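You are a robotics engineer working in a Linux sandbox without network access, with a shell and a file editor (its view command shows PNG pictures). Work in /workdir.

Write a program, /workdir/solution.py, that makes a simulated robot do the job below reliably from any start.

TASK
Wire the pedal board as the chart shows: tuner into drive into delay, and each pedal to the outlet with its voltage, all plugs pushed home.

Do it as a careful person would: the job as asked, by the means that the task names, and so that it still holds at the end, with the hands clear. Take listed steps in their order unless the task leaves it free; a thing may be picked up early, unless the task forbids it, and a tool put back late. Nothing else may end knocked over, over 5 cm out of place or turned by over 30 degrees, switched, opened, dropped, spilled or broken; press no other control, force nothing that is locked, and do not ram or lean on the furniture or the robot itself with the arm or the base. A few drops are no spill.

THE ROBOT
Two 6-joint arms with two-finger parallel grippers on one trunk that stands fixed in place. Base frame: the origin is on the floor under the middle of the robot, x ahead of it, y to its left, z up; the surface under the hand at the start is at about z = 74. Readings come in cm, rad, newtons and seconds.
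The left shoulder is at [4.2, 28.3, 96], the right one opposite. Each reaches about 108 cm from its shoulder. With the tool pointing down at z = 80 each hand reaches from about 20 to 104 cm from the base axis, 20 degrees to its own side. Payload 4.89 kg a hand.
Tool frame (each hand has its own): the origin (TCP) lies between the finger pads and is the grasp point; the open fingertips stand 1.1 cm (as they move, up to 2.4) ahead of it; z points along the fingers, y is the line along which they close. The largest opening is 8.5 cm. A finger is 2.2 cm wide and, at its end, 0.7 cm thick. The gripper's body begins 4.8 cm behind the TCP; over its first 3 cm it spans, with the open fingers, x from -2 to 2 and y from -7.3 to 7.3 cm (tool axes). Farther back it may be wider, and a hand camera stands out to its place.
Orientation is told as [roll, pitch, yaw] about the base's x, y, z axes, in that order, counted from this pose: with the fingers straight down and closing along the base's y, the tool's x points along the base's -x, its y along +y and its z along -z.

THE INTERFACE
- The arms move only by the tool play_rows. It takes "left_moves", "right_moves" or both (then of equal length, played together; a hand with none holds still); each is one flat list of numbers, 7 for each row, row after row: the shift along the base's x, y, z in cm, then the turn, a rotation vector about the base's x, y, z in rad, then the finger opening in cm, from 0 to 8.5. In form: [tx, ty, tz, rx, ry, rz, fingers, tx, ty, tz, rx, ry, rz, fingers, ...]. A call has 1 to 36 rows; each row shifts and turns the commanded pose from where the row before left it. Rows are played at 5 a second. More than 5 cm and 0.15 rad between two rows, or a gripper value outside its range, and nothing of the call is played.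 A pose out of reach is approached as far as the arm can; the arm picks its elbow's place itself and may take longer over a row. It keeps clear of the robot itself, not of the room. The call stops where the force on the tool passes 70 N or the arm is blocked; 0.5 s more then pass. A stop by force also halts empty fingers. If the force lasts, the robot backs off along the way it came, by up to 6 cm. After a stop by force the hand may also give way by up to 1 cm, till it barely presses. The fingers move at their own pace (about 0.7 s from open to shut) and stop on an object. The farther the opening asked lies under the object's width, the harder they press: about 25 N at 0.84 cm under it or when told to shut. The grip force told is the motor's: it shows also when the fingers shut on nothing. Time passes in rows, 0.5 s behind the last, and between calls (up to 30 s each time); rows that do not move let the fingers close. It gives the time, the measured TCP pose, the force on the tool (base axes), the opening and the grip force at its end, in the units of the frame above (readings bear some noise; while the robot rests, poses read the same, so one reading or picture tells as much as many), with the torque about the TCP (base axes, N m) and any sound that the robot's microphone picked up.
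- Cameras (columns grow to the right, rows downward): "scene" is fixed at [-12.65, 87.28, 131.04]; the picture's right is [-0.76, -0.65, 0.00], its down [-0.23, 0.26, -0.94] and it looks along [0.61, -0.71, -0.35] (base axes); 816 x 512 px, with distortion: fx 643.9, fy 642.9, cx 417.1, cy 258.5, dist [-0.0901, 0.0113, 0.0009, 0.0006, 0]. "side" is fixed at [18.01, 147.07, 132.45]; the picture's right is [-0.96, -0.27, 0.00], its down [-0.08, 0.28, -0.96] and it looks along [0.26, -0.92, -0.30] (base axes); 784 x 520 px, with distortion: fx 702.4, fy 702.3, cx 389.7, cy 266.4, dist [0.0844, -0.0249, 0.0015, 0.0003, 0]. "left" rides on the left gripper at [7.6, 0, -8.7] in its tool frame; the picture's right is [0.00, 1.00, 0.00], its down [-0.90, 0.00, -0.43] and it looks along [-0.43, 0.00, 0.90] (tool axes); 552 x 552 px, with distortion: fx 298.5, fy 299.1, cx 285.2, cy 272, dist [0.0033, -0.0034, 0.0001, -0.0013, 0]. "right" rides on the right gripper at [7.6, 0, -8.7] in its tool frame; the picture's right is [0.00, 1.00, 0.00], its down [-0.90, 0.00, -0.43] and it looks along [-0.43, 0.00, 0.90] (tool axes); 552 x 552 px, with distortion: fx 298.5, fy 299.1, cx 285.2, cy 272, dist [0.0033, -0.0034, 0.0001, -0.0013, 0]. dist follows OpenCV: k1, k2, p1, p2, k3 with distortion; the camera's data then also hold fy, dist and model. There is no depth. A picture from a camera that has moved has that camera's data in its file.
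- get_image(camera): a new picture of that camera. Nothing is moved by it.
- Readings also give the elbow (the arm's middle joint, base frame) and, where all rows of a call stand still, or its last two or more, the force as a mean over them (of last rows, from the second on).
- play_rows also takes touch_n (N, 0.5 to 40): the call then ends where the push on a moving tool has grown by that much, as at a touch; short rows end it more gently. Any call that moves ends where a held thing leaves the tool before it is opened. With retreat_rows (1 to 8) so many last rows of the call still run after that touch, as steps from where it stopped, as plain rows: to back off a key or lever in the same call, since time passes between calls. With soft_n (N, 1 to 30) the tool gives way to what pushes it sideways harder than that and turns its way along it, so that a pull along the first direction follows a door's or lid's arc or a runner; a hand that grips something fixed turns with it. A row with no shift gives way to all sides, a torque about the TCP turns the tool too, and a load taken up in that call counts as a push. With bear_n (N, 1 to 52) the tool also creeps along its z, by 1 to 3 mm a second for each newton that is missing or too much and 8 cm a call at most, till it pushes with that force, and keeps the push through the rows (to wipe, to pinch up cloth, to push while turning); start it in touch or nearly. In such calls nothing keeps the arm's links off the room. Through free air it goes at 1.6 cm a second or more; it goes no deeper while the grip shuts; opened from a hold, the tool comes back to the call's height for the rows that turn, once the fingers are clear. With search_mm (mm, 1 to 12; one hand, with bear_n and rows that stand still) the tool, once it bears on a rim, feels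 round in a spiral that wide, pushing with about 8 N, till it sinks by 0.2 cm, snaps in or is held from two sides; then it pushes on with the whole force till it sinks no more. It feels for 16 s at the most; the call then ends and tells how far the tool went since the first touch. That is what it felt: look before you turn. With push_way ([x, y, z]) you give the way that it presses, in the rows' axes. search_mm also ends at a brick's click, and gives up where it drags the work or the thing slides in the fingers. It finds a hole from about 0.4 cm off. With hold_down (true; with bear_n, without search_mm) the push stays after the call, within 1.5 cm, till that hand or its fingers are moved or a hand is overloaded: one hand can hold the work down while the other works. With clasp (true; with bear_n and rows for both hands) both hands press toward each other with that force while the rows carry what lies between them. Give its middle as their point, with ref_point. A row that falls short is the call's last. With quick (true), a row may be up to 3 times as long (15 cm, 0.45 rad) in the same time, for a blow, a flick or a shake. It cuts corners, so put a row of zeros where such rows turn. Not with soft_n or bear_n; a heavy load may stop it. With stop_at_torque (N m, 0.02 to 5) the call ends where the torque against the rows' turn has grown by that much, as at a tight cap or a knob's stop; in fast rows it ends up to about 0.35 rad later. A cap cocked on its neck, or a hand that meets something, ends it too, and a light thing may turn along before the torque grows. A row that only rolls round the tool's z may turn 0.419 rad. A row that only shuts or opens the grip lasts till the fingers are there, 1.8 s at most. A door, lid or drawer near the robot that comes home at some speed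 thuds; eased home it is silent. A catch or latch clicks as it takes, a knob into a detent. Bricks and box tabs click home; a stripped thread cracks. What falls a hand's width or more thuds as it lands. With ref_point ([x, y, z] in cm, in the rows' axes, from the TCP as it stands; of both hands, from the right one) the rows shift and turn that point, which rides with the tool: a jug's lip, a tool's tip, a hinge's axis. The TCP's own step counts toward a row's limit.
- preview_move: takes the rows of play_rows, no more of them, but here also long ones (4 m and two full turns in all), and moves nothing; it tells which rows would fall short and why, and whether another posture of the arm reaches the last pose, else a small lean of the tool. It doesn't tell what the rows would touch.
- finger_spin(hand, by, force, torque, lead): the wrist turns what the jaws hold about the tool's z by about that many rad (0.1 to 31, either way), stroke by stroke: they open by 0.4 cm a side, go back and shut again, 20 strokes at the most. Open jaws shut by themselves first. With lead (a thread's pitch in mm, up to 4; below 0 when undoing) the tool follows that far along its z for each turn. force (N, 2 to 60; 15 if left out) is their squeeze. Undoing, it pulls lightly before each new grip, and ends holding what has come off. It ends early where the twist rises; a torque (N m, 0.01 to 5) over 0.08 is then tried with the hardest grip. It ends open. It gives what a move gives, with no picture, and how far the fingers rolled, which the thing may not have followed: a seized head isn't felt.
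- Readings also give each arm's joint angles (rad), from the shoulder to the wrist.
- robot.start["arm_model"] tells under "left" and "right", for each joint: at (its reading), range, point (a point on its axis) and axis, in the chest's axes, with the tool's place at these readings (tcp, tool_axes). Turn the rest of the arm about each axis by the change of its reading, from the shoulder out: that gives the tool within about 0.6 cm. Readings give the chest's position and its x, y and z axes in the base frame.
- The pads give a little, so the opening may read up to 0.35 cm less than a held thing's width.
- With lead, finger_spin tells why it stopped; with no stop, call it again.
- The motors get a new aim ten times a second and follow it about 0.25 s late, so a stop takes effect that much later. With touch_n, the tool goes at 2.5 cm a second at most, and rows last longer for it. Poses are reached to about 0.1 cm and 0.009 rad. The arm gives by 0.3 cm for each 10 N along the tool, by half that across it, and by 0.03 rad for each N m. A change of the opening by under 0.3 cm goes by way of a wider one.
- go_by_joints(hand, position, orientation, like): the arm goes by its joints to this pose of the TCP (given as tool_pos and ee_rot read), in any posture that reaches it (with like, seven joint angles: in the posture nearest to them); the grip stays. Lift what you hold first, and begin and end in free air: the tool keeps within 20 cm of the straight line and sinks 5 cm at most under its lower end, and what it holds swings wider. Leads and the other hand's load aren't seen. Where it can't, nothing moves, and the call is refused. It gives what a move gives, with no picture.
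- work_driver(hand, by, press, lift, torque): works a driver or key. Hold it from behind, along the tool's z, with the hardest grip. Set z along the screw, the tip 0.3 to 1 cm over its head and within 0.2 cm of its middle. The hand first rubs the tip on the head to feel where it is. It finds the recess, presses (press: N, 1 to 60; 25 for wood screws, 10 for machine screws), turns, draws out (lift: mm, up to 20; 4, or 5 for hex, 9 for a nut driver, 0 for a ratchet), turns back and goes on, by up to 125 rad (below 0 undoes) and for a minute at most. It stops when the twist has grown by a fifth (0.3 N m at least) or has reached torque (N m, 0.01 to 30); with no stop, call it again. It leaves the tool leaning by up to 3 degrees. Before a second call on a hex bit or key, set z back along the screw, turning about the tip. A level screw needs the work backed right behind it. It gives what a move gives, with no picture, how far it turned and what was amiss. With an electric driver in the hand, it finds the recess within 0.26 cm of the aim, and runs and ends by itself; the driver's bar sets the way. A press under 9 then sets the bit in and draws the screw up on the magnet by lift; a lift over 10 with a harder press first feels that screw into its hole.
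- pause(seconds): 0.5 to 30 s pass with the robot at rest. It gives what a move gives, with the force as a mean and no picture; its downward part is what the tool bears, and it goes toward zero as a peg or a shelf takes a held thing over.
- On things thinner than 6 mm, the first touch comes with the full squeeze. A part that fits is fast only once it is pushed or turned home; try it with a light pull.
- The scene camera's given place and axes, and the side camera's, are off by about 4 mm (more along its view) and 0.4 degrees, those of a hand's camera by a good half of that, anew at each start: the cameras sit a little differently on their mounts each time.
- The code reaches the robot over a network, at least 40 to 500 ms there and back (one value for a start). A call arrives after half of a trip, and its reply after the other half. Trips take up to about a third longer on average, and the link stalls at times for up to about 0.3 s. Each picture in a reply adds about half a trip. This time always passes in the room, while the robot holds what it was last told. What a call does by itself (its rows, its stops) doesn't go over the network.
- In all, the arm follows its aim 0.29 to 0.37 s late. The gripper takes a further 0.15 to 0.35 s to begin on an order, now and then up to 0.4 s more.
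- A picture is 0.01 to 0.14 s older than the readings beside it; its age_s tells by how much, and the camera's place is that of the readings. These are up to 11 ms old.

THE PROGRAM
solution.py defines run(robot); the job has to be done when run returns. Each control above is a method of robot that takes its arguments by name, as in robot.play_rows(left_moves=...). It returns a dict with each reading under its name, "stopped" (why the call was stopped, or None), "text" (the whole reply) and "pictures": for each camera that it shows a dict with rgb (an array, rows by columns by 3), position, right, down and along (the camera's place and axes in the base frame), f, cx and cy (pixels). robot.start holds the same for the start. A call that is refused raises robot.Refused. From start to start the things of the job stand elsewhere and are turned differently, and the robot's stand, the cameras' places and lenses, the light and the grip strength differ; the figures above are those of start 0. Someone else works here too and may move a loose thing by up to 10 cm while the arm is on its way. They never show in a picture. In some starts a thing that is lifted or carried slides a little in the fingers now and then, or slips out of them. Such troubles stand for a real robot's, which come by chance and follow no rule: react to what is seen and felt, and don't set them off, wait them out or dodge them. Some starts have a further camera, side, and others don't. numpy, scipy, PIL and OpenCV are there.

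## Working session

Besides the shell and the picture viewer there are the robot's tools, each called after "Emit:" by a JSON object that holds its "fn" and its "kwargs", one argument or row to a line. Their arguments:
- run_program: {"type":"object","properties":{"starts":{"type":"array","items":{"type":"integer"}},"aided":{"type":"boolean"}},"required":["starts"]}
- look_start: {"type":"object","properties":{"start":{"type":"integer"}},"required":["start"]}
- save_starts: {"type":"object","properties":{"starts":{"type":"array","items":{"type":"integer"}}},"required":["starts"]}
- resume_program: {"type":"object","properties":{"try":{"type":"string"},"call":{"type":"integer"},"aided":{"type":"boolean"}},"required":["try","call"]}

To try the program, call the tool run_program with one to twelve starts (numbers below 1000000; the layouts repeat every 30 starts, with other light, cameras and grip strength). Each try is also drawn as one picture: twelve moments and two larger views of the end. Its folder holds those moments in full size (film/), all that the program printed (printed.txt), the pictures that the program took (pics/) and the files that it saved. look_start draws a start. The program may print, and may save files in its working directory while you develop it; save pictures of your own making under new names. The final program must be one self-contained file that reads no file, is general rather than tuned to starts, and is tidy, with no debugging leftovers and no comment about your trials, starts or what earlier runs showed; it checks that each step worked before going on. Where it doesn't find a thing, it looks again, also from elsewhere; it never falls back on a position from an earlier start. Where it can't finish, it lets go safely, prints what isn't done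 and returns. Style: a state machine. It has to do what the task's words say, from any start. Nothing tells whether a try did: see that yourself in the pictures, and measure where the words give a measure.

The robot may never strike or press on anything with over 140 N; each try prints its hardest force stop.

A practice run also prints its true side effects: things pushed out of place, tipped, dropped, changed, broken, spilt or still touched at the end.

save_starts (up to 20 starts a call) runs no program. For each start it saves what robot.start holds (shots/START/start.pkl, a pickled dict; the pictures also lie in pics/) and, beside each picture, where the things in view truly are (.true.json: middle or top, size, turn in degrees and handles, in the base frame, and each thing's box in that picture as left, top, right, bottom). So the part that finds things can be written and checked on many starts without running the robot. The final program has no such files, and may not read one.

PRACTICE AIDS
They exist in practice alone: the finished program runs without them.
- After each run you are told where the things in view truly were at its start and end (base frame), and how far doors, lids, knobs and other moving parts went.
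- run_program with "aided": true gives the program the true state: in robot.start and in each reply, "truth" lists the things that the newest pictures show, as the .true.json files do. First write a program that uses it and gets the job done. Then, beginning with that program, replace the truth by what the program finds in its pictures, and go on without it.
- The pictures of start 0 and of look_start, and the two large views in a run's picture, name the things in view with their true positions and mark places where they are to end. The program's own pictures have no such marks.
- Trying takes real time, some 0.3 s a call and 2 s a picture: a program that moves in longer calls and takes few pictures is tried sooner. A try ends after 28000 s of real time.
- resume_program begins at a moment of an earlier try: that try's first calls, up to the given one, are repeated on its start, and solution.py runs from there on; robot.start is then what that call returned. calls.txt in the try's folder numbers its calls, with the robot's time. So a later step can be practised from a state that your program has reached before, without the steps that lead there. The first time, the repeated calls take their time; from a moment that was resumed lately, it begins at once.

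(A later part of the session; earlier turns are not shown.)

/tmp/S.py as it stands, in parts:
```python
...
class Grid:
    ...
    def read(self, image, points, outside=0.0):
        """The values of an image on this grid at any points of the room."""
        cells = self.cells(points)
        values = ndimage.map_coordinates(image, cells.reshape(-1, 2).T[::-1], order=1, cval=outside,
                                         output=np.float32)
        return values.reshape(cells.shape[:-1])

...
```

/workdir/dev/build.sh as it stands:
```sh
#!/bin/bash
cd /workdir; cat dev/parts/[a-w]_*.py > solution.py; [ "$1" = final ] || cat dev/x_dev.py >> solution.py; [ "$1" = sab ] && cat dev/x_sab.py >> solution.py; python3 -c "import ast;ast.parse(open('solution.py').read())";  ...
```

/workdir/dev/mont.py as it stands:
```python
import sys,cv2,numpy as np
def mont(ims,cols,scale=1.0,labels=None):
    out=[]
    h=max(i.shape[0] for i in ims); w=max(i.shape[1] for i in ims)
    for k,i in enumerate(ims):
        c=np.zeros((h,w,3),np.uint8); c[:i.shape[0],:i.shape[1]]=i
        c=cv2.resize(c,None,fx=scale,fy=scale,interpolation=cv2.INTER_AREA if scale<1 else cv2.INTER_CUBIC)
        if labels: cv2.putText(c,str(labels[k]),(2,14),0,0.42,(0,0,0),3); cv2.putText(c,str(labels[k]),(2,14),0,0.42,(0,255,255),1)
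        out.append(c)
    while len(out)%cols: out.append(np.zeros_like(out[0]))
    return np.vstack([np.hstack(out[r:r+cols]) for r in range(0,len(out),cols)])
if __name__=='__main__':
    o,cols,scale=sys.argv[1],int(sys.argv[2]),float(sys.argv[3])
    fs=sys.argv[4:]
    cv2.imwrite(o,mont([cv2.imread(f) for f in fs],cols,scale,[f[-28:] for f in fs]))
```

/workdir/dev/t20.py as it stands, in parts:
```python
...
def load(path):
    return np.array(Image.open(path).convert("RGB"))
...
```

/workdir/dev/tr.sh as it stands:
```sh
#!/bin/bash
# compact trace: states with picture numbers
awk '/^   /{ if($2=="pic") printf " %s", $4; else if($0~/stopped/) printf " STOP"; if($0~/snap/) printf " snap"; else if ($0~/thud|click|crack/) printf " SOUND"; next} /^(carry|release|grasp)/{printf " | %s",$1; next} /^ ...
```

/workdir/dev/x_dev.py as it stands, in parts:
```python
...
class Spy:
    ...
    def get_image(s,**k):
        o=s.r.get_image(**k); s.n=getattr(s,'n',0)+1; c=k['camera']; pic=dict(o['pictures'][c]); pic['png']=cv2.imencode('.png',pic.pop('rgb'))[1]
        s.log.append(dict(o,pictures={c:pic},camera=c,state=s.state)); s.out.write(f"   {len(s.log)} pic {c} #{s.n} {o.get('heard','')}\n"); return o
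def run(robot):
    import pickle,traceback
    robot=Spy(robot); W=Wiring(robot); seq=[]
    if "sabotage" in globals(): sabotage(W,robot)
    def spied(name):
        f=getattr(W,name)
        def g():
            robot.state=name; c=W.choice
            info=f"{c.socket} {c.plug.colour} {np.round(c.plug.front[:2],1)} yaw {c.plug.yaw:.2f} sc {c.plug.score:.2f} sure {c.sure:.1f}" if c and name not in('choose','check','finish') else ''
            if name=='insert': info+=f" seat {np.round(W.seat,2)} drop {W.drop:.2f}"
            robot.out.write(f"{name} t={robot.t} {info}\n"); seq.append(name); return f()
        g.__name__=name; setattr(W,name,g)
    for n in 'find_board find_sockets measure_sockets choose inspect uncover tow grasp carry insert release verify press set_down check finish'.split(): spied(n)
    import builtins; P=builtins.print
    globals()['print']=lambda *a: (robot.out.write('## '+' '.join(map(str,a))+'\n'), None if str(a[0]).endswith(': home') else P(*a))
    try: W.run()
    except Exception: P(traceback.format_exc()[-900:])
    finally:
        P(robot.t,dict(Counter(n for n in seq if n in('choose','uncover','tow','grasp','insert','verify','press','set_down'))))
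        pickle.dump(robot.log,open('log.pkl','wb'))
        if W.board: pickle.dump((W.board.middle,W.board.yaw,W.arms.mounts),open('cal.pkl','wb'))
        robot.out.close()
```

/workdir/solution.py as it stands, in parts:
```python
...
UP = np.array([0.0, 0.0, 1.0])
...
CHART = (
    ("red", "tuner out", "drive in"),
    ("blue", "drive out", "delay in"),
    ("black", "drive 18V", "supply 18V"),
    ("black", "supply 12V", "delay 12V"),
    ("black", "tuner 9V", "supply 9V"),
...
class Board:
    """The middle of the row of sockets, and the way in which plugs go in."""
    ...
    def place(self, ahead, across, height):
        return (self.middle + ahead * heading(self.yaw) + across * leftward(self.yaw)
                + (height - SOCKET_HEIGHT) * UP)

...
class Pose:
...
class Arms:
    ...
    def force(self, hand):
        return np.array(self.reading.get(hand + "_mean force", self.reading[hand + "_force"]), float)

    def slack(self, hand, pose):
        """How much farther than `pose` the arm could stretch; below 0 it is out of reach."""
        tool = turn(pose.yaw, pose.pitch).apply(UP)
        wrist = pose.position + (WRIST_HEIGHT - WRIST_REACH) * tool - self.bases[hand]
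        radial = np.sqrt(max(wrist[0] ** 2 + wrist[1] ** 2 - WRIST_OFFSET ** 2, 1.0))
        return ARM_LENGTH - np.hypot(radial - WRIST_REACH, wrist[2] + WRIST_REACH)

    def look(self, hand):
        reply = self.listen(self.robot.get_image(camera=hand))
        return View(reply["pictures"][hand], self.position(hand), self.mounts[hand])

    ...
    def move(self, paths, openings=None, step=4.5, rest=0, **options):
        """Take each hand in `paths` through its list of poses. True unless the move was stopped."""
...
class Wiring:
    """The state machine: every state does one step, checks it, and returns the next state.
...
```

View /workdir/dev/m2.png

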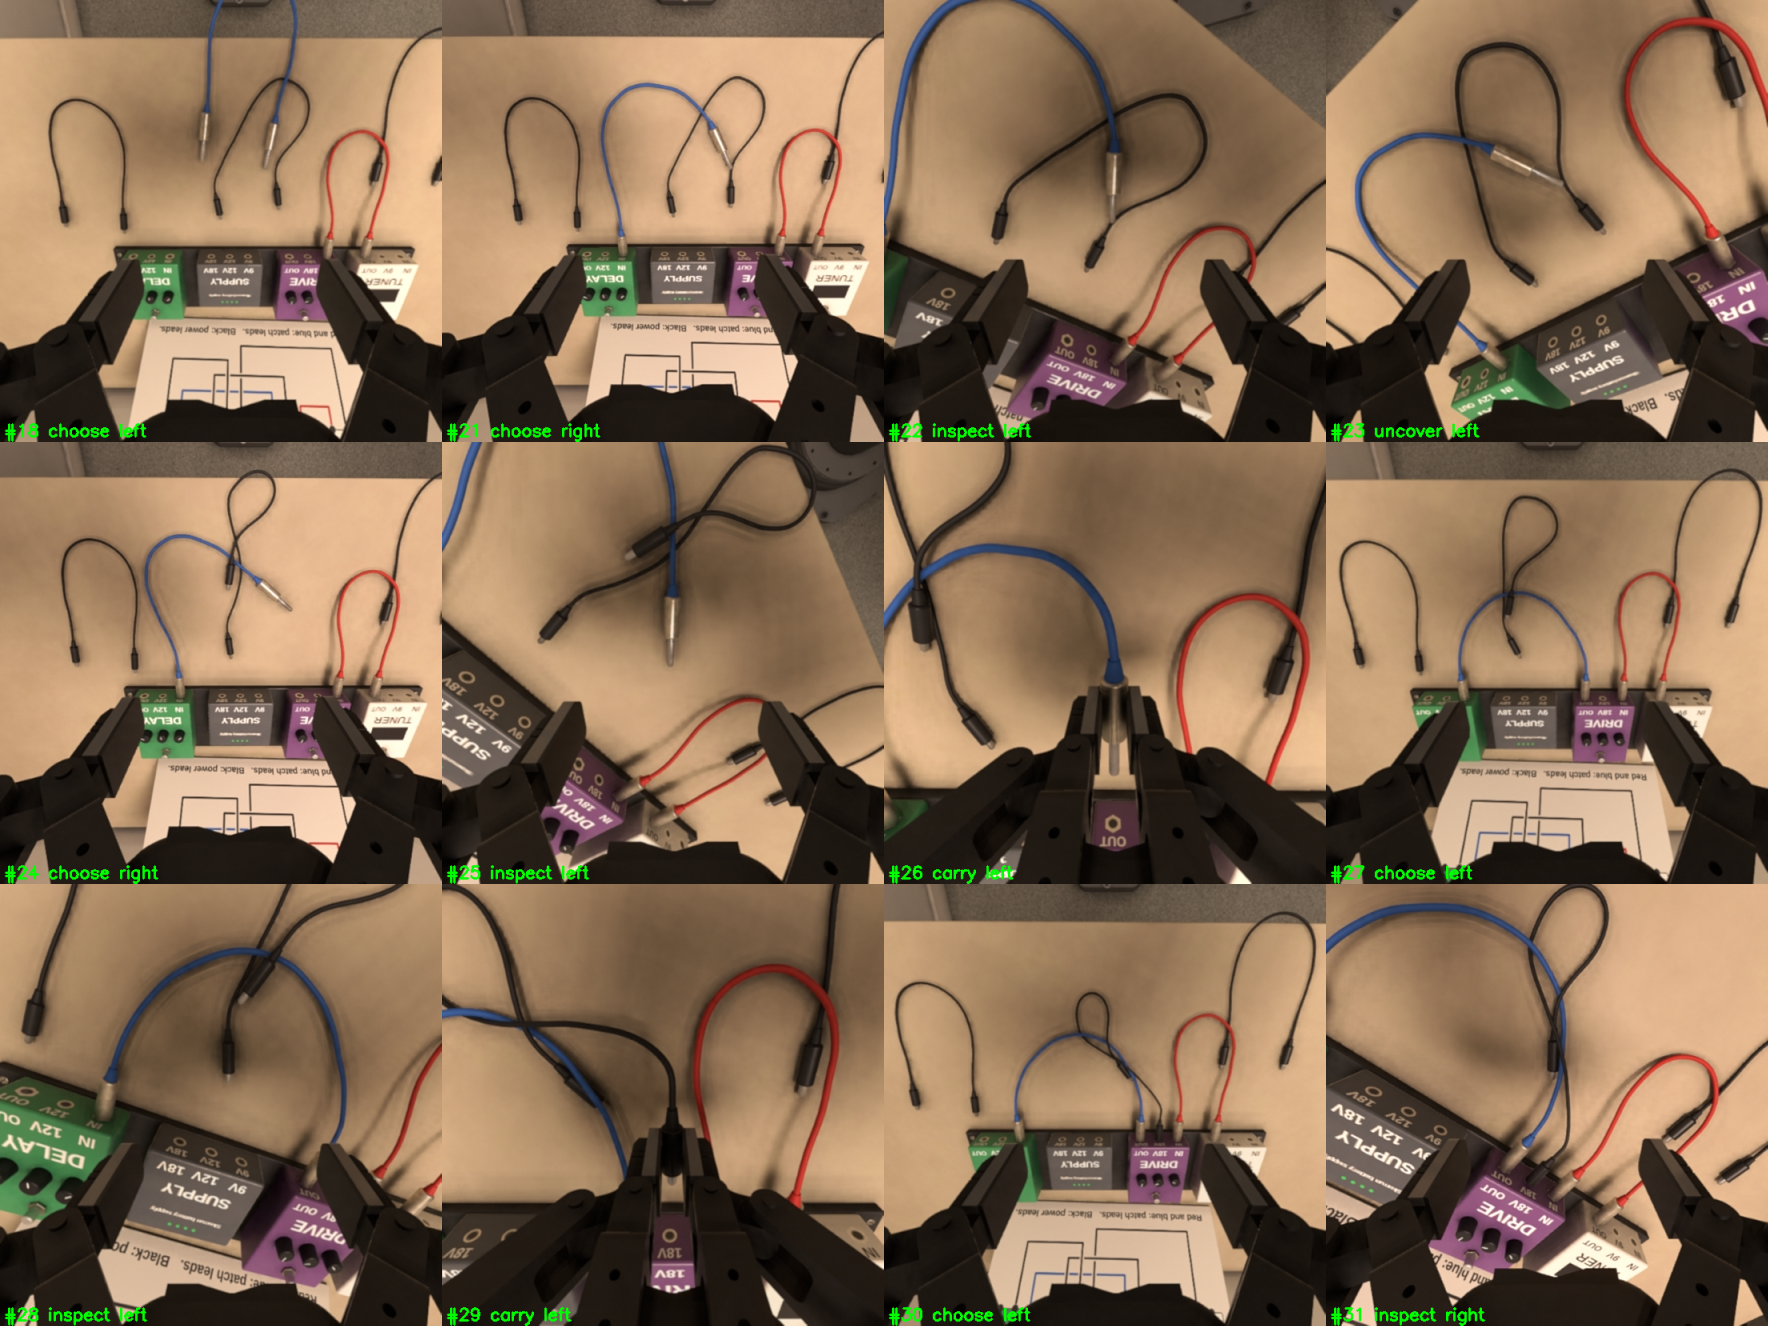

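View /workdir/dev/m1.png

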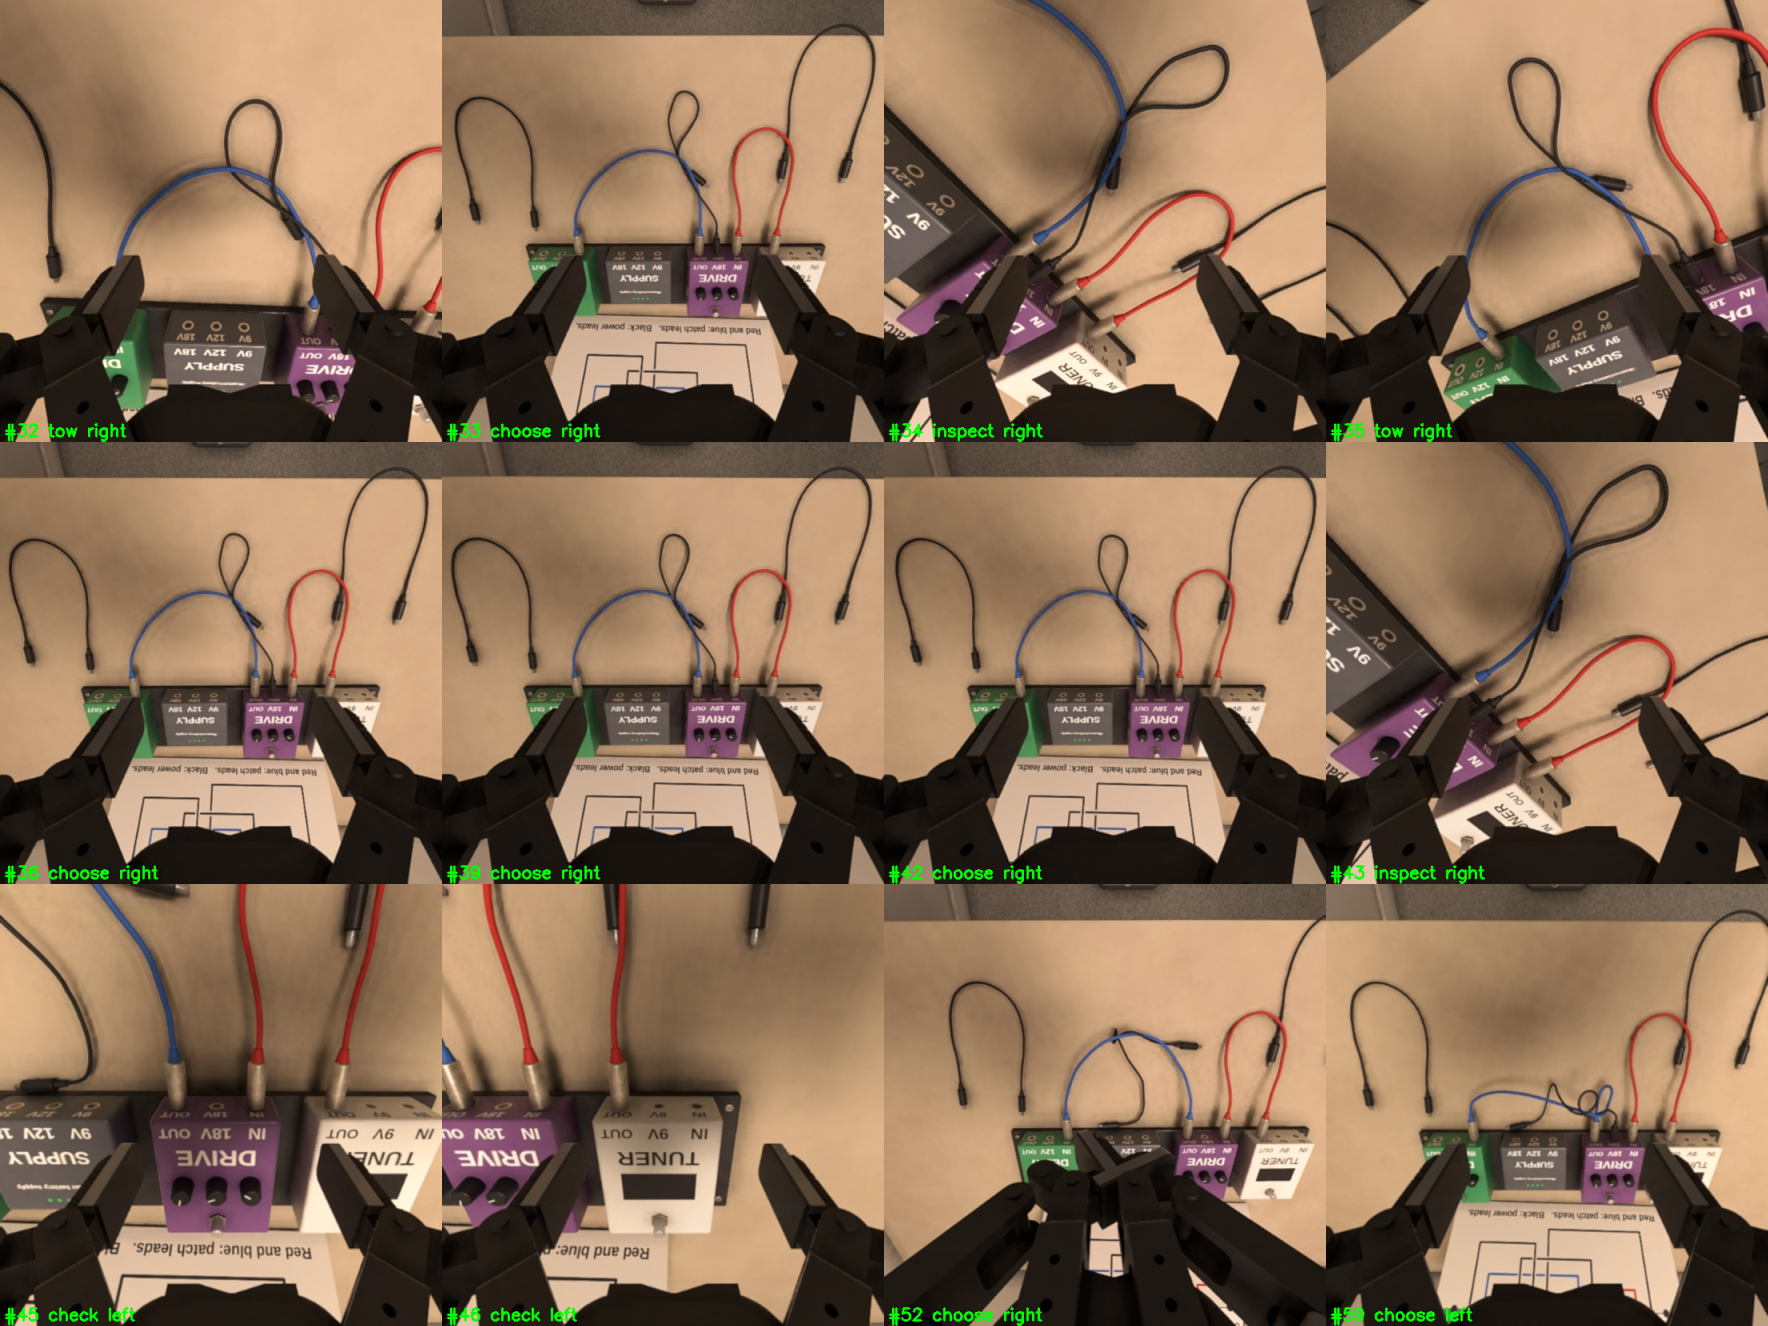

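```bash
cd /workdir && cat > dev/t22.py <<'EOF'
import glob,re,sys,collections
tot=collections.Counter()
for d in sorted(sum([glob.glob(f"runs/{p}_start*") for p in sys.argv[1:]],[])):
    try: L=open(d+"/trace.txt").read().splitlines()
    except FileNotFoundError: continue
    n=0; per=collections.Counter(); stops=collections.Counter(); state=''; seen=[]
    for l in L:
        if l.startswith("## ") and l.endswith(": home") and l not in seen: seen.append(l); n+=1
        elif not l.startswith(" "): state=l.split()[0]
        elif state in("tow","uncover"):
            if " pic " in l: per[n]+=1
            if "stopped" in l: stops[n]+=1
    s=int(d.split("start")[1])
    print(d[5:],f"L{s%30:<2}"," ".join(f"{per[i] or '.'}{'!'*stops[i]}" for i in range(10)))
    tot.update(per)
print([tot[i] for i in range(10)])
EOF
python3 dev/t22.py 007 008 011 013; cat dev/lib.py; ls dev dev/parts
```

```text
007_start10 L10 . . . 1 . 1 . 1 . 3!!!
007_start11 L11 . . . . . . . 1 . .
007_start13 L13 . . . . 1 . . 1 . .
007_start14 L14 . 1 . . . . . . . .
007_start15 L15 . . . . . 1! . 1 . .
007_start16 L16 . . . . . 1 . 1 . .
007_start18 L18 . . . . . . . . . .
007_start5 L5  . . . . . 1! . . . .
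007_start6 L6  . . . . . . . 2 . .
007_start7 L7  . 1 . . . 1! . . . 2
008_start33 L3  . . . . . . 1 . . .
008_start37 L7  . 1 . . . 1 . . 1 .
008_start38 L8  . . . . . 1 . . . 2!!
008_start40 L10 . . . 1 . 1 1 . 1 .
008_start41 L11 . . . . . . 1 . . .
008_start42 L12 . 1 . . . 1 . . . .
008_start43 L13 . . . . . 2 . . . .
008_start45 L15 . . . . . 1 1 . . .
008_start46 L16 . . . . . 1 1 . . .
008_start49 L19 . . . . . . . . . .
011_start61 L1  . . . . . 1 . . . .
011_start62 L2  . . . . . . . . . .
011_start64 L4  . . . . . 1 . . . 2
011_start65 L5  . . . . . 1 . . . .
011_start66 L6  . . . . . . . 2! . .
011_start68 L8  . . . . . 1! . . . 2!
011_start70 L10 . . . 2 . 1 . . 1 .
011_start72 L12 . 1 . . . 1 . . . .
011_start73 L13 . . . . . 2 . . . .
011_start74 L14 . 1 . . . . . . . .
011_start77 L17 . . . . . . . . . .
011_start78 L18 . . . . . . . . . .
013_start21 L21 . . 1 4 . . . . . .
013_start22 L22 . . . 4 . . . 1 . .
013_start23 L23 . . 1 4! 1! . . . 1 .
013_start26 L26 . . . 1 . 10!!!! . . . .
[0, 6, 2, 17, 2, 31, 5, 10, 4, 11]
import sys,glob,os,pickle,numpy as np,cv2
sys.path.insert(0,'/workdir/dev')
from mont import mont
src=''.join(open(f).read() for f in sorted(glob.glob('/workdir/dev/parts/[a-w]_*.py')))
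open('/tmp/S.py','w').write(src); sys.path.insert(0,'/tmp')
from S import *
def tplugs(truth):
    out=[];lead=None;k=-1
    for t in truth:
        if 'lead' in t['name']: lead=t;k+=1
        elif 'plug' in t['name']:
            col='black' if 'power' in t['name'] else (lead['name'].split()[0] if lead else '?')
            if col not in SHAPES or (col=='black')!=('power' in t['name']): col='red' if 'jack' in t['name'] else 'black'
            c=np.array(t['centre']); yaw=np.radians(t['yaw']+90); sh=SHAPES[col]; half=(sh.pin-sh.tail)/2
            if lead and 'corners' in lead:
                ends=np.array(lead['corners'])[[0,-1]]
                d=lambda y: np.min(np.linalg.norm(ends[:,:2]-(c-half*heading(y))[:2],axis=1))
                if d(yaw+np.pi)<d(yaw): yaw=wrap(yaw+np.pi)
            out.append(dict(lead=k,col=col,c=c,front=c+(half-sh.pin)*heading(yaw),yaw=wrap(yaw),tilt=t['tilt']))
    return out
def logviews(run):
    """list of dict(n,hand,view,reading,truth)"""
    L=pickle.load(open(f'/workdir/runs/{run}/log.pkl','rb')); out=[];last=None;m={}
    for i,e in enumerate(L):
        if 'camera' not in e: last=e; continue
        h=e['camera']; p=e['pictures'][h]; tool=np.array(last[h+'_tool_pos'])
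        m.setdefault(h,View.given_mount(p,tool))
        out.append(dict(n=i+1,hand=h,view=View(p,tool,m[h]),reading=last,truth=e.get('truth')))
    return out,m
def calibrated(run):
    f=f'/tmp/cal_{run}.pkl'
    V,m=logviews(run)
    if os.path.exists(f): mid,yaw,m2=pickle.load(open(f,'rb')); b=Board(mid,yaw)
    else:
        b=spot_board([v['view'] for v in V[:2]]); b=match_sockets(V[2]['view'],b)
        b,m2,good=calibrate([(v['hand'],v['view']) for v in V[2:10]],b,m)
        pickle.dump((b.middle,b.yaw,m2),open(f,'wb'))
    for v in V: v['view']=v['view'].remounted(m2[v['hand']])
    return V,b
def runviews(run):
    """calibrated views of a dev-build run: list of dict(n (call no.), k (picture no.), hand, view, state), board"""
    L=pickle.load(open(f'/workdir/runs/{run}/log.pkl','rb')); mid,yaw,m=pickle.load(open(f'/workdir/runs/{run}/cal.pkl','rb'))
    out=[];last=None
    for i,e in enumerate(L):
        if 'camera' not in e: last=e; continue
        h=e['camera']; p=dict(e['pictures'][h]); p['rgb']=cv2.imdecode(p['png'],1)
        out.append(dict(n=i+1,k=len(out)+1,hand=h,view=View(p,np.array(last[h+'_tool_pos']),m[h]),state=e['state'],reading=last))
    return out,Board(mid,yaw)
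def sheet(imgs,cols,path,scale=1.0):
    imgs=[cv2.resize(np.ascontiguousarray(i),None,fx=scale,fy=scale,interpolation=cv2.INTER_AREA) for i in imgs]
    h=max(i.shape[0] for i in imgs); w=max(i.shape[1] for i in imgs); rows=-(-len(imgs)//cols)
    S=np.zeros((rows*h,cols*w,3),np.uint8)
    for k,i in enumerate(imgs): S[k//cols*h:k//cols*h+i.shape[0],k%cols*w:k%cols*w+i.shape[1]]=i
    cv2.imwrite(path,S[...,::-1])
dev:
ba0.py
build.sh
end21.png
final_v1.py
geo.py
lab_a.png
lab_b.png
lib.py
lib0.py
m1.png
m2.png
mont.py
parts
parts_before_tidy
pics.py
simcal.py
t1.py
t10.py
t11.py
t12.py
t13.py
t14.py
t15.py
t16.py
t17.py
t18.py
t19.py
t2.py
t20.py
t21.py
t22.py
t3.py
t4.py
t5.py
t6.py
t7.py
t8.py
t9.py
tr.sh
x_aided_old.py
x_dev.py
x_sab.py

dev/parts:
a_base.py
b_leads.py
b_seat.py
c_arms.py
d_job.py
```

```bash
cd /workdir && grep -A16 "^insert" runs/013_start22/trace.txt | head -22 | cut -c1-150; dev/tr.sh 013_start22 | tail -3; dev/tr.sh 013_start23 | cut -c1-260; grep -h snap runs/013_start2[123]/trace.txt | cut -c1-90
```

```text
insert t=53.5 drive in red [66.  10.6] yaw -0.18 sc 1.00 sure 1.0 seat [0. 0. 0.] drop 1.80
   31 l [70.34, 11.67, 79.18] -0.00 F[0.2, -1.0, -0.1] w1.4  
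   32 l [72.05, 11.8, 79.13] -0.00 F[0.17, 0.14, -0.25] w1.4  
   33 l [74.71, 11.78, 79.15] 0.00 F[-16.9, 3.77, 3.52] w1.4 snap 
release t=61.7 drive in red [66.  10.6] yaw -0.18 sc 1.00 sure 1.0
   34 l [74.7, 11.79, 79.13] 0.00 F[-5.2, 0.8, 2.5] w1.4  
   35 l [74.7, 11.79, 79.12] 0.00 F[-0.31, 0.03, 0.21] w2.27  
   36 l [74.81, 11.8, 84.0] 0.00 F[-0.7, 1.2, -0.7] w2.27  
## drive in: home
choose t=65.9 
   37 l [61.39, 15.88, 101.9] 0.00 F[0.9, 0.3, 0.0] w8.49  
   38 pic left #15 
inspect t=67.9 tuner out red [68.2 21. ] yaw 0.06 sc 0.85 sure 4.6
   39 l [68.34, 21.01, 86.94] 0.06 F[0.1, -0.5, 1.3] w8.49  
   40 pic left #16 
grasp t=72.3 tuner out red [68.3 20.8] yaw 0.03 sc 1.00 sure 4.6
   41 l [66.46, 20.77, 82.94] 0.03 F[0.14, -0.11, -0.55] w2.16  
--
insert t=83.2 tuner out red [68.3 20.8] yaw 0.03 sc 1.00 sure 4.6 seat [0. 0. 0.] drop 1.77
   46 l [70.24, 17.93, 79.13] 0.00 F[0.2, -0.6, 0.1] w1.35  
   47 l [72.05, 17.97, 79.1] 0.00 F[-0.22, 0.23, 0.04] w1.35  
   48 l [74.7, 17.96, 79.15] 0.00 F[-18.49, 2.79, 4.42] w1.35 snap 
choose t=477.4  #53 | inspect  supply 9V black [64.7 27.5] yaw -0.03 sc 0.98 sure 1.0 #54 | grasp | carry #55 | insert drop 1.93 snap | release | ## supply 9V: home
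choose t=510.0  #56 | inspect  tuner 9V black [62.4 30.6] yaw 1.37 sc 1.00 sure 3.9 #57 | grasp | carry #58 | insert drop 1.93 snap | release | ## tuner 9V: home
choose t=541.1  | check t=541.1  #59 #60 #61 #62 | finish t=553.6  | ## All ten plugs are home.
 | find_board t=0  #1 #2 #3 #4 | find_sockets t=3.9  #5 | measure_sockets t=8.2  #6 #7 #8 #9 #10 #11 #12 #13
choose t=35.8  #14 | inspect  drive in red [69.2 2.4] yaw 0.17 sc 0.94 sure 1.0 #15 | grasp | carry #16 | insert drop 1.78 snap | release | ## drive in: home
choose t=67.2  #17 | inspect  tuner out red [67.8 13.3] yaw 0.54 sc 0.89 sure 4.8 #18 | grasp | carry #19 | insert drop 1.88 snap | release | ## tuner out: home
choose t=97.7  #20 | inspect  delay in blue [ 67. -17.6] yaw 0.27 sc 1.01 sure 1.0 #21 | uncover #22
choose t=124.5  #23 | inspect  delay in blue [ 67. -17.7] yaw 0.23 sc 0.94 sure 1.0 #24 | grasp | carry #25 | insert drop 1.74 snap | release | ## delay in: home
choose t=153.6  #26 | inspect  drive out blue [64.4 -7.6] yaw 0.86 sc 0.90 sure 4.9 #27 | uncover #28
choose t=184.4  #29 | inspect  drive out blue [ 66.5 -13.3] yaw 0.65 sc 0.92 sure 4.9 #30 | uncover #31 STOP
choose t=216.3  #32 #33 #34 #35 | tow #36
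choose t=251.1  #37 | inspect  drive out blue [ 58.5 -11.8] yaw 1.72 sc 0.84 sure 4.5 #38 | uncover #39
choose t=281.3  #40 | inspect  drive out blue [65.3 -8.5] yaw 1.04 sc 0.83 sure 4.5 #41 | grasp | carry #42 | insert drop 1.75 snap | release | ## drive out: home
choose t=313.0  #43 #44 #45 #46 | inspect  drive 18V black [ 72.2 -15.1] yaw -1.65 sc 0.97 sure 1.0 #47 | uncover | tow #48 STOP
choose t=360.8  #49 | inspect  supply 18V black [ 70.2 -20. ] yaw -1.65 sc 0.99 sure 1.0 #50 | grasp | carry #51 | insert drop 1.95 snap | release | ## supply 18V: home
choose t=396.1  #52 | inspect  drive 18V black [ 72.8 -18.1] yaw -1.07 sc 0.96 sure 1.0 #53 | grasp | carry #54 | insert drop 1.91 snap | release | ## drive 18V: home
choose t=429.0  #55 | inspect  supply 12V black [ 73.1 -24.6] yaw 0.20 sc 0.93 sure 1.0 #56 | grasp | carry #57 | insert seat [-0.18 -0.07  0.  ] drop 2.00 snap | release | ## supply 12V: home
choose t=458.9  #58 | inspect  delay 12V black [ 74.9 -34.6] yaw -0.51 sc 0.95 sure 1.8 #59 | grasp | carry #60 | insert drop 1.88 snap | release | ## delay 12V: home
choose t=487.4  #61 | inspect  supply 9V black [76.5 8. ] yaw 0.26 sc 0.87 sure 1.0 #62 | uncover | tow #63
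choose t=511.6  #64 | inspect  supply 9V black [74.4 6. ] yaw 0.27 sc 0.91 sure 1.0 #65 | grasp | carry #66 | insert drop 1.89 snap | release | ## supply 9V: home
choose t=540.9  #67 | inspect  tuner 9V black [74.1 18.3] yaw 0.98 sc 0.98 sure 3.9 #68 | grasp | carry #69 | insert drop 1.93 snap | release | ## tuner 9V: home
choose t=571.7  | check t=571.7  #70 #71 #72 #73 | verify t=582.8 delay in blue [ 81.5 -23.8] yaw -0.00 sc 0.00 sure 1.0 #74 | press t=586.0 delay in blue [ 81.5 -23.8] yaw -0.00 sc 0.00 sure 1.0 | release | verify t=607.5 delay in blue [ 81.5 -23.8] yaw -0.00
choose t=609.4  | check t=609.4  #76 #77 #78 #79 | finish t=618.0  | ## All ten plugs are home.
   33 l [79.73, 6.76, 79.13] 0.00 F[-15.76, 2.96, 3.29] w1.39 snap 
   48 l [79.67, 12.96, 79.17] 0.00 F[-17.8, 4.08, 4.04] w1.36 snap 
   75 r [79.84, -18.82, 79.22] 0.00 F[-13.22, -0.62, 2.53] w1.4 snap 
   138 r [79.72, 0.8, 79.37] 0.00 F[-15.18, -1.18, 2.86] w1.38 snap 
   153 r [80.25, 3.81, 79.26] -0.00 F[-20.25, -4.03, 1.47] w1.17 snap 
   168 r [80.09, -12.0, 79.25] -0.00 F[-15.44, -1.57, 1.24] w1.17 snap 
   183 r [80.03, -8.98, 79.25] -0.00 F[-18.25, -3.6, 3.54] w1.13 snap 
   198 r [79.89, -21.81, 79.26] -0.00 F[-19.77, -1.96, 4.21] w1.11 snap 
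   213 l [80.04, -6.03, 79.25] 0.00 F[-15.37, 3.14, 2.1] w1.16 snap 
   228 l [79.96, 15.97, 79.34] -0.00 F[-19.83, 1.57, 5.11] w1.14 snap 
   33 l [74.71, 11.78, 79.15] 0.00 F[-16.9, 3.77, 3.52] w1.4 snap 
   48 l [74.7, 17.96, 79.15] 0.00 F[-18.49, 2.79, 4.42] w1.35 snap 
   63 r [74.66, -13.84, 79.26] 0.00 F[-19.02, -2.69, 3.32] w1.4 snap 
   142 l [74.57, 5.74, 79.01] 0.00 F[-21.03, 2.14, 5.11] w1.35 snap 
   157 r [74.91, -7.01, 79.27] 0.00 F[-21.66, -3.52, 6.44] w1.12 snap 
   172 l [74.94, 8.78, 79.36] 0.01 F[-19.95, 3.85, 4.54] w1.11 snap 
   187 r [74.98, -16.8, 79.26] -0.00 F[-17.64, -2.02, 3.49] w1.16 snap 
   214 r [75.01, -4.0, 79.18] 0.00 F[-18.32, -0.94, 1.93] w1.12 snap 
   229 l [75.03, -1.06, 79.28] 0.01 F[-17.07, 4.52, 3.65] w1.16 snap 
   244 l [75.03, 20.97, 79.28] 0.00 F[-16.16, 1.48, 2.93] w1.17 snap 
   36 l [79.6, 1.76, 79.11] -0.00 F[-20.13, 0.9, 4.45] w1.42 snap 
   51 l [79.77, 7.98, 79.25] 0.00 F[-13.12, 1.42, 1.4] w1.38 snap 
   78 r [79.75, -23.79, 79.06] -0.01 F[-19.23, -4.1, 4.92] w1.42 snap 
   145 r [79.51, -4.21, 78.85] -0.00 F[-20.31, -3.05, -0.03] w1.35 snap 
   176 r [80.04, -17.0, 79.33] -0.00 F[-13.7, -0.25, 2.61] w1.16 snap 
   191 r [79.93, -1.18, 79.22] -0.00 F[-23.1, -6.21, 5.42] w1.1 snap 
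   206 r [80.2, -13.98, 79.36] -0.00 F[-19.98, -5.14, 2.18] w1.15 snap 
   221 r [80.04, -26.81, 79.3] 0.00 F[-17.95, 1.55, 2.61] w1.13 snap 
   248 r [80.01, -11.01, 79.26] 0.00 F[-16.01, -1.4, 5.24] w1.14 snap 
   263 l [80.08, 10.97, 79.3] 0.00 F[-15.93, 2.89, 3.86] w1.17 snap 
```

Emit:
{"fn": "save_starts", "kwargs": {
  "starts": [20,21,22,23,24,25,26,27,28,29]
}}

```text
shots/20: start.pkl, pics/000_scene.true.json, pics/000_right.true.json, pics/000_left.true.json, pics/000_side.true.json
shots/21: start.pkl, pics/000_scene.true.json, pics/000_right.true.json, pics/000_left.true.json, pics/000_side.true.json
shots/22: start.pkl, pics/000_scene.true.json, pics/000_right.true.json, pics/000_left.true.json, pics/000_side.true.json
shots/23: start.pkl, pics/000_scene.true.json, pics/000_right.true.json, pics/000_left.true.json, pics/000_side.true.json
shots/24: start.pkl, pics/000_scene.true.json, pics/000_right.true.json, pics/000_left.true.json, pics/000_side.true.json
shots/25: start.pkl, pics/000_scene.true.json, pics/000_right.true.json, pics/000_left.true.json, pics/000_side.true.json
shots/26: start.pkl, pics/000_scene.true.json, pics/000_right.true.json, pics/000_left.true.json, pics/000_side.true.json
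shots/27: start.pkl, pics/000_scene.true.json, pics/000_right.true.json, pics/000_left.true.json, pics/000_side.true.json
shots/28: start.pkl, pics/000_scene.true.json, pics/000_right.true.json, pics/000_left.true.json, pics/000_side.true.json
shots/29: start.pkl, pics/000_scene.true.json, pics/000_right.true.json, pics/000_left.true.json, pics/000_side.true.json
```

```bash
cd /workdir && ls shots | tr '\n' ' '; ls shots/26/pics; python3 - <<'EOF'
import json
t=json.load(open('/workdir/shots/26/pics/000_scene.true.json'))
print(str(t)[:1800])
EOF
cat dev/x_sab.py
```

```text
0 1 10 11 12 13 14 15 16 17 18 19 2 20 21 22 23 24 25 26 27 28 29 3 4 5 6 7 8 9 000_left.json
000_left.png
000_left.true.json
000_right.json
000_right.png
000_right.true.json
000_scene.json
000_scene.png
000_scene.true.json
000_side.json
000_side.png
000_side.true.json
{'time_s': 0.0, 'things': [{'name': 'red patch lead', 'centre': [51.6, 17.7, 74.4], 'corners': [[60.1, 13.4, 74.7], [59.5, 23.0, 74.7], [46.6, 21.0, 74.5], [46.9, 14.2, 74.3]], 'top_z': 74.7, 'box': [416, 320, 519, 389]}, {'name': 'jack plug', 'centre': [63.2, 23.2, 74.7], 'size': [1.4, 1.4, 7.6], 'yaw': -86.0, 'tilt': 90, 'foot_top_z': [74.0, 75.4], 'box': [384, 385, 435, 403]}, {'name': 'jack plug', 'centre': [63.8, 13.6, 74.7], 'size': [1.4, 1.4, 7.6], 'yaw': -86.0, 'tilt': 90, 'foot_top_z': [74.0, 75.4], 'box': [368, 332, 417, 348]}, {'name': 'blue patch lead', 'centre': [46.7, -1.2, 74.1], 'corners': [[55.4, 2.3, 74.7], [42.5, 3.0, 73.7], [41.4, -3.6, 73.6], [54.1, -7.1, 74.7]], 'top_z': 74.7, 'box': [423, 230, 510, 277]}, {'name': 'jack plug', 'centre': [59.1, 1.8, 74.7], 'size': [1.4, 1.4, 7.6], 'yaw': -98.0, 'tilt': 89, 'foot_top_z': [73.9, 75.5], 'box': [383, 271, 429, 281]}, {'name': 'jack plug', 'centre': [57.8, -7.6, 74.7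], 'size': [1.4, 1.4, 7.6], 'yaw': -98.0, 'tilt': 90, 'foot_top_z': [73.9, 75.5], 'box': [380, 230, 424, 239]}, {'name': 'power lead', 'centre': [52.2, 22.7, 74.2], 'corners': [[60.8, 18.1, 74.6], [60.8, 27.7, 74.6], [47.1, 25.9, 74.2], [47.0, 19.0, 74.2]], 'top_z': 74.6, 'box': [418, 345, 527, 420]}, {'name': 'power plug', 'centre': [63.0, 27.7, 74.6], 'size': [1.2, 1.2, 4.8], 'yaw': -90.0, 'tilt': 90, 'foot_top_z': [74.0, 75.2], 'box': [401, 416, 434, 429]}, {'name': 'power plug', 'centre': [63.1, 18.1, 74.6], 'size': [1.2, 1.2, 4.8], 'yaw': -90.0, 'tilt': 90, 'foot_top_z': [74.0, 75.2], 'box': [388, 359, 419, 371]}, {'name': 'power lead', 'centre': [57.7, 0.8, 74.3], 'corners': [[64.9, 3.1, 74.6], [53.8, 6.6, 74.3], [51.2, 1.8, 74.2], [66.6, -6.3, 74.6]], 'top_z': 74.6, 'box': [354, 246, 456, 299]}, {'name': 'power plug', 'centre': [67.1,
def sabotage(W,robot):
    rng=np.random.default_rng(int(abs(robot.start['right_tool_pos'][0])*100))
    modes=['steal','half','half','dropcarry','dropcarry','droplift','doubt','none','none','dropinsert']; rng.shuffle(modes)
    plan=dict(zip([n for l in CHART for n in l[1:]],modes)); A=W.arms
    def take(m):
        s=W.choice.socket
        if plan.get(s)==m: plan[s]=None; robot.out.write(f'## SAB {m} {s}\n'); return True
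    ph,rel,car,ins,mv=W.push_home,W.release,W.carry,W.insert,A.move
    def push_home(up):
        if take('shallow'): A.move({W.hand:[W.at_socket(W.choice.plug.shape.pin-0.3,up)]},step=0.35,rest=2,touch_n=5)
        elif take('half'): A.move({W.hand:[W.at_socket(W.choice.plug.shape.pin*0.62+0.05,up)]},step=0.35,rest=2,touch_n=5)
        else: ph(up)
    def release():
        if take('deaf'): A.snapped=False; W.presses[W.choice.socket]=0; L=A.listen; A.listen=lambda r:r; r=rel(); A.listen=L; return r
        if take('pull'): A.snapped=False; r=rel(); W.presses[W.choice.socket]=MAX_PRESSES; W.choice.plug.front,W.choice.plug.yaw=W.board.socket(W.choice.socket),W.board.yaw; return W.press
        if take('steal'): W.withdraw(); A.move({W.hand:[A.aims[W.hand].shifted([-3,0,0])]},step=1)
        if take('tug'): W.tugged.add(W.choice.socket)
        return rel()
    def slip(): A.grip(W.hand,2.2); A.grip(W.hand,0)
    def carry():
        if take('doubt'): return W.set_down
        if take('droplift'): A.move({W.hand:[A.aims[W.hand].shifted(3*UP)]}); slip()
        if take('dropcarry'):
            def move(paths,*a,**k):
                A.move=mv; r=mv(paths,*a,**k); slip(); return r
            A.move=move
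        return car()
    def insert():
        if take('dropinsert'): slip()
        return ins()
    W.push_home,W.release,W.carry,W.insert=push_home,release,carry,insert
```

```bash
cd /workdir && cat > dev/resume.py <<'EOF'
# usage: resume.py RUN CALL [experiment file]   -> dev build that goes on from that call of a dev run
import sys,pickle,subprocess,re,numpy as np
run,call=sys.argv[1],int(sys.argv[2])
subprocess.run(['/workdir/dev/build.sh'])
L=pickle.load(open(f'/workdir/runs/{run}/log.pkl','rb')); mid,yaw,m=pickle.load(open(f'/workdir/runs/{run}/cal.pkl','rb'))
st=pickle.load(open(f"/workdir/shots/{int(run.split('start')[1])%30}/start.pkl",'rb'))
last=[e for e in L[:call] if 'camera' not in e]; op={}
for e in last:
    for h in('left','right'):
        if h+'_moves' in e['args']: op[h]=e['args'][h+'_moves'][-1]
hand=[e for e in L[:call] if 'camera' in e][-1]['camera']
filled=[]
for l in open(f'/workdir/runs/{run}/trace.txt'):
    k=re.match(r'   (\d+) ',l)
    if k and int(k.group(1))>call: break
    if l.startswith('## ') and l.strip().endswith(': home'): filled.append(l[3:].split(':')[0])
keep={k:v for k,v in last[-1].items() if k.startswith(('left_','right_','chest'))}
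keep['arm_model']={h:{'point':np.array(st['arm_model'][h]['point']).tolist()} for h in('left','right')}
open('/workdir/solution.py','a').write(f'''
RESUME=dict(start={keep!r},middle={mid.tolist()!r},yaw={float(yaw)!r},mounts={ {h:v.tolist() for h,v in m.items()}!r},filled={filled!r},hand={hand!r},openings={op!r})
def before(robot):
    pic=dict(right=[1,0,0],down=[0,1,0],along=[0,0,1],position=np.zeros(3))
    robot.start=dict(RESUME['start'],pictures=dict(left=pic,right=pic))
def after(W,robot):
    W.board=Board(np.array(RESUME['middle']),RESUME['yaw']); W.arms.mounts={{h:np.array(v) for h,v in RESUME['mounts'].items()}}
    W.filled={{n:l[0] for l in CHART for n in l[1:] if n in RESUME['filled']}}; W.hand=RESUME['hand']; W.arms.openings=dict(RESUME['openings'])
    W.find_board=(lambda: experiment(W,robot)) if 'experiment' in globals() else (lambda: W.choose)
''')
if len(sys.argv)>3: open('/workdir/solution.py','a').write(open(sys.argv[3]).read())
print(filled,hand,op)
EOF
python3 - <<'EOF'
p='/workdir/dev/x_dev.py'; s=open(p).read()
s=s.replace("robot=Spy(robot); W=Wiring(robot); seq=[]","robot=Spy(robot)\n    if 'before' in globals(): before(robot)\n    W=Wiring(robot); seq=[]")
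s=s.replace("    import builtins;","    if 'after' in globals(): after(W,robot)\n    import builtins;")
open(p,'w').write(s)
EOF
cat > dev/e1.py <<'EOF'
def shot(robot,tag):
    o=robot.r.get_image(camera='scene'); robot.r.get_image(camera='side')
    for t in (o.get('truth') or {}).get('things',[]) if isinstance(o.get('truth'),dict) else (o.get('truth') or []):
        if 'power' in t['name'] and abs(t['centre'][1])<45: robot.out.write(f"      {tag} {t['name']} {t['centre']} {t.get('yaw','')} {t.get('tilt','')} {t.get('corners','')}\n")
def experiment(W,robot):
    A,h,b=W.arms,W.hand,W.board
    for ahead,across,z in ((-8,-7.8,12),(-12,-7.8,24),(-15,-7.8,36),(-18,-7.8,46),(-20,-7.8,52)):
        p=Pose(b.place(ahead,across,z),0.39)
        ok=A.move({h:[p]},step=0.5,touch_n=6); print(z,ok,A.force(h),round(A.slack(h,p),1)); shot(robot,z)
    F=b.place(-21,-22,46); T=b.place(-10.5,6.7,8); u=F-T; yaw=np.arctan2(-u[1],-u[0])
    A.move({h:[Pose(F,yaw)]},step=1.5,rest=5); shot(robot,'over')
    A.move({h:[Pose(F-5*UP,yaw)]},step=1.0); shot(robot,'touch')
    A.move({h:[Pose((F-5*UP+T)/2,yaw)]},step=1.0); shot(robot,'mid')
    A.move({h:[Pose(T,yaw)]},step=1.0); shot(robot,'end')
    A.move({h:[Pose(T,0)]},step=1.0); shot(robot,'turned'); A.look(h)
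EOF
python3 dev/resume.py 013_start26 101 dev/e1.py
```

```text
1493 solution.py
['drive in', 'tuner out', 'delay in', 'drive out'] left {'left': 0.0, 'right': 8.5}
```

Emit:
{"fn": "resume_program", "kwargs": {
  "try": "013_start26",
  "call": 101,
  "aided": true
}}

```text
start 26: the program ran to its end; ended at 263 s after 31 calls; force stops 0; side effects: pb power b is still touched; picture: runs/015_start26/film.png
truly, at the start (base frame, cm): red patch lead middle [51.6, 17.7, 74.4]; jack plug middle [63.2, 23.2, 74.7], turned -86.0 degrees; jack plug middle [63.8, 13.6, 74.7], turned -86.0 degrees; blue patch lead middle [46.7, -1.2, 74.1]; jack plug middle [59.1, 1.8, 74.7], turned -98.0 degrees; jack plug middle [57.8, -7.6, 74.7], turned -98.0 degrees; power lead middle [52.2, 22.7, 74.2]; power plug middle [63.0, 27.7, 74.6], turned -90.0 degrees; power plug middle [63.1, 18.1, 74.6], turned -90.0 degrees; power lead middle [57.7, 0.8, 74.3]; power plug middle [67.1, 3.6, 74.6], turned -80.0 degrees; power plug middle [68.8, -5.9, 74.6], turned -80.0 degrees; power lead middle [60.1, -24.9, 74.2]; power plug middle [71.5, -21.6, 74.6], turned -98.0 degrees; power plug middle [70.2, -31.1, 74.6], turned -98.0 degrees
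truly, at the end (base frame, cm): red patch lead middle [64.0, 14.7, 75.8]; jack plug middle [75.7, 18.0, 77.4], turned -90.0 degrees; jack plug middle [75.7, 11.8, 77.4], turned -90.0 degrees; blue patch lead middle [64.8, -4.3, 76.1]; jack plug middle [75.7, 5.8, 77.4], turned -90.0 degrees; jack plug middle [75.7, -13.8, 77.4], turned -90.0 degrees; power lead middle [52.2, 22.7, 74.2]; power plug middle [63.0, 27.7, 74.6], turned -90.0 degrees; power plug middle [63.1, 18.1, 74.6], turned -90.0 degrees; power lead middle [58.3, -4.9, 75.1]; power plug middle [52.5, -23.2, 74.6], turned -177.0 degrees; power plug middle [65.9, 8.6, 79.9], turned -90.0 degrees; power lead middle [60.1, -25.0, 74.2]; power plug middle [71.5, -21.6, 74.6], turned -98.0 degrees; power plug middle [70.2, -31.1, 74.6], turned -98.0 degrees; wiring chart middle [103.8, 0.3, 87.3], turned -92.0 degrees
12 True [ 0.7 -0.6  0. ] 12.0
24 True [0.6 0.1 0. ] 11.6
36 True [ 0.1  0.5 -1. ] 8.2
46 True [ 0.4  0.3 -0.7] 4.3
52 True [ 0.4 -0.7 -0.7] 1.5
261.8 {}
```

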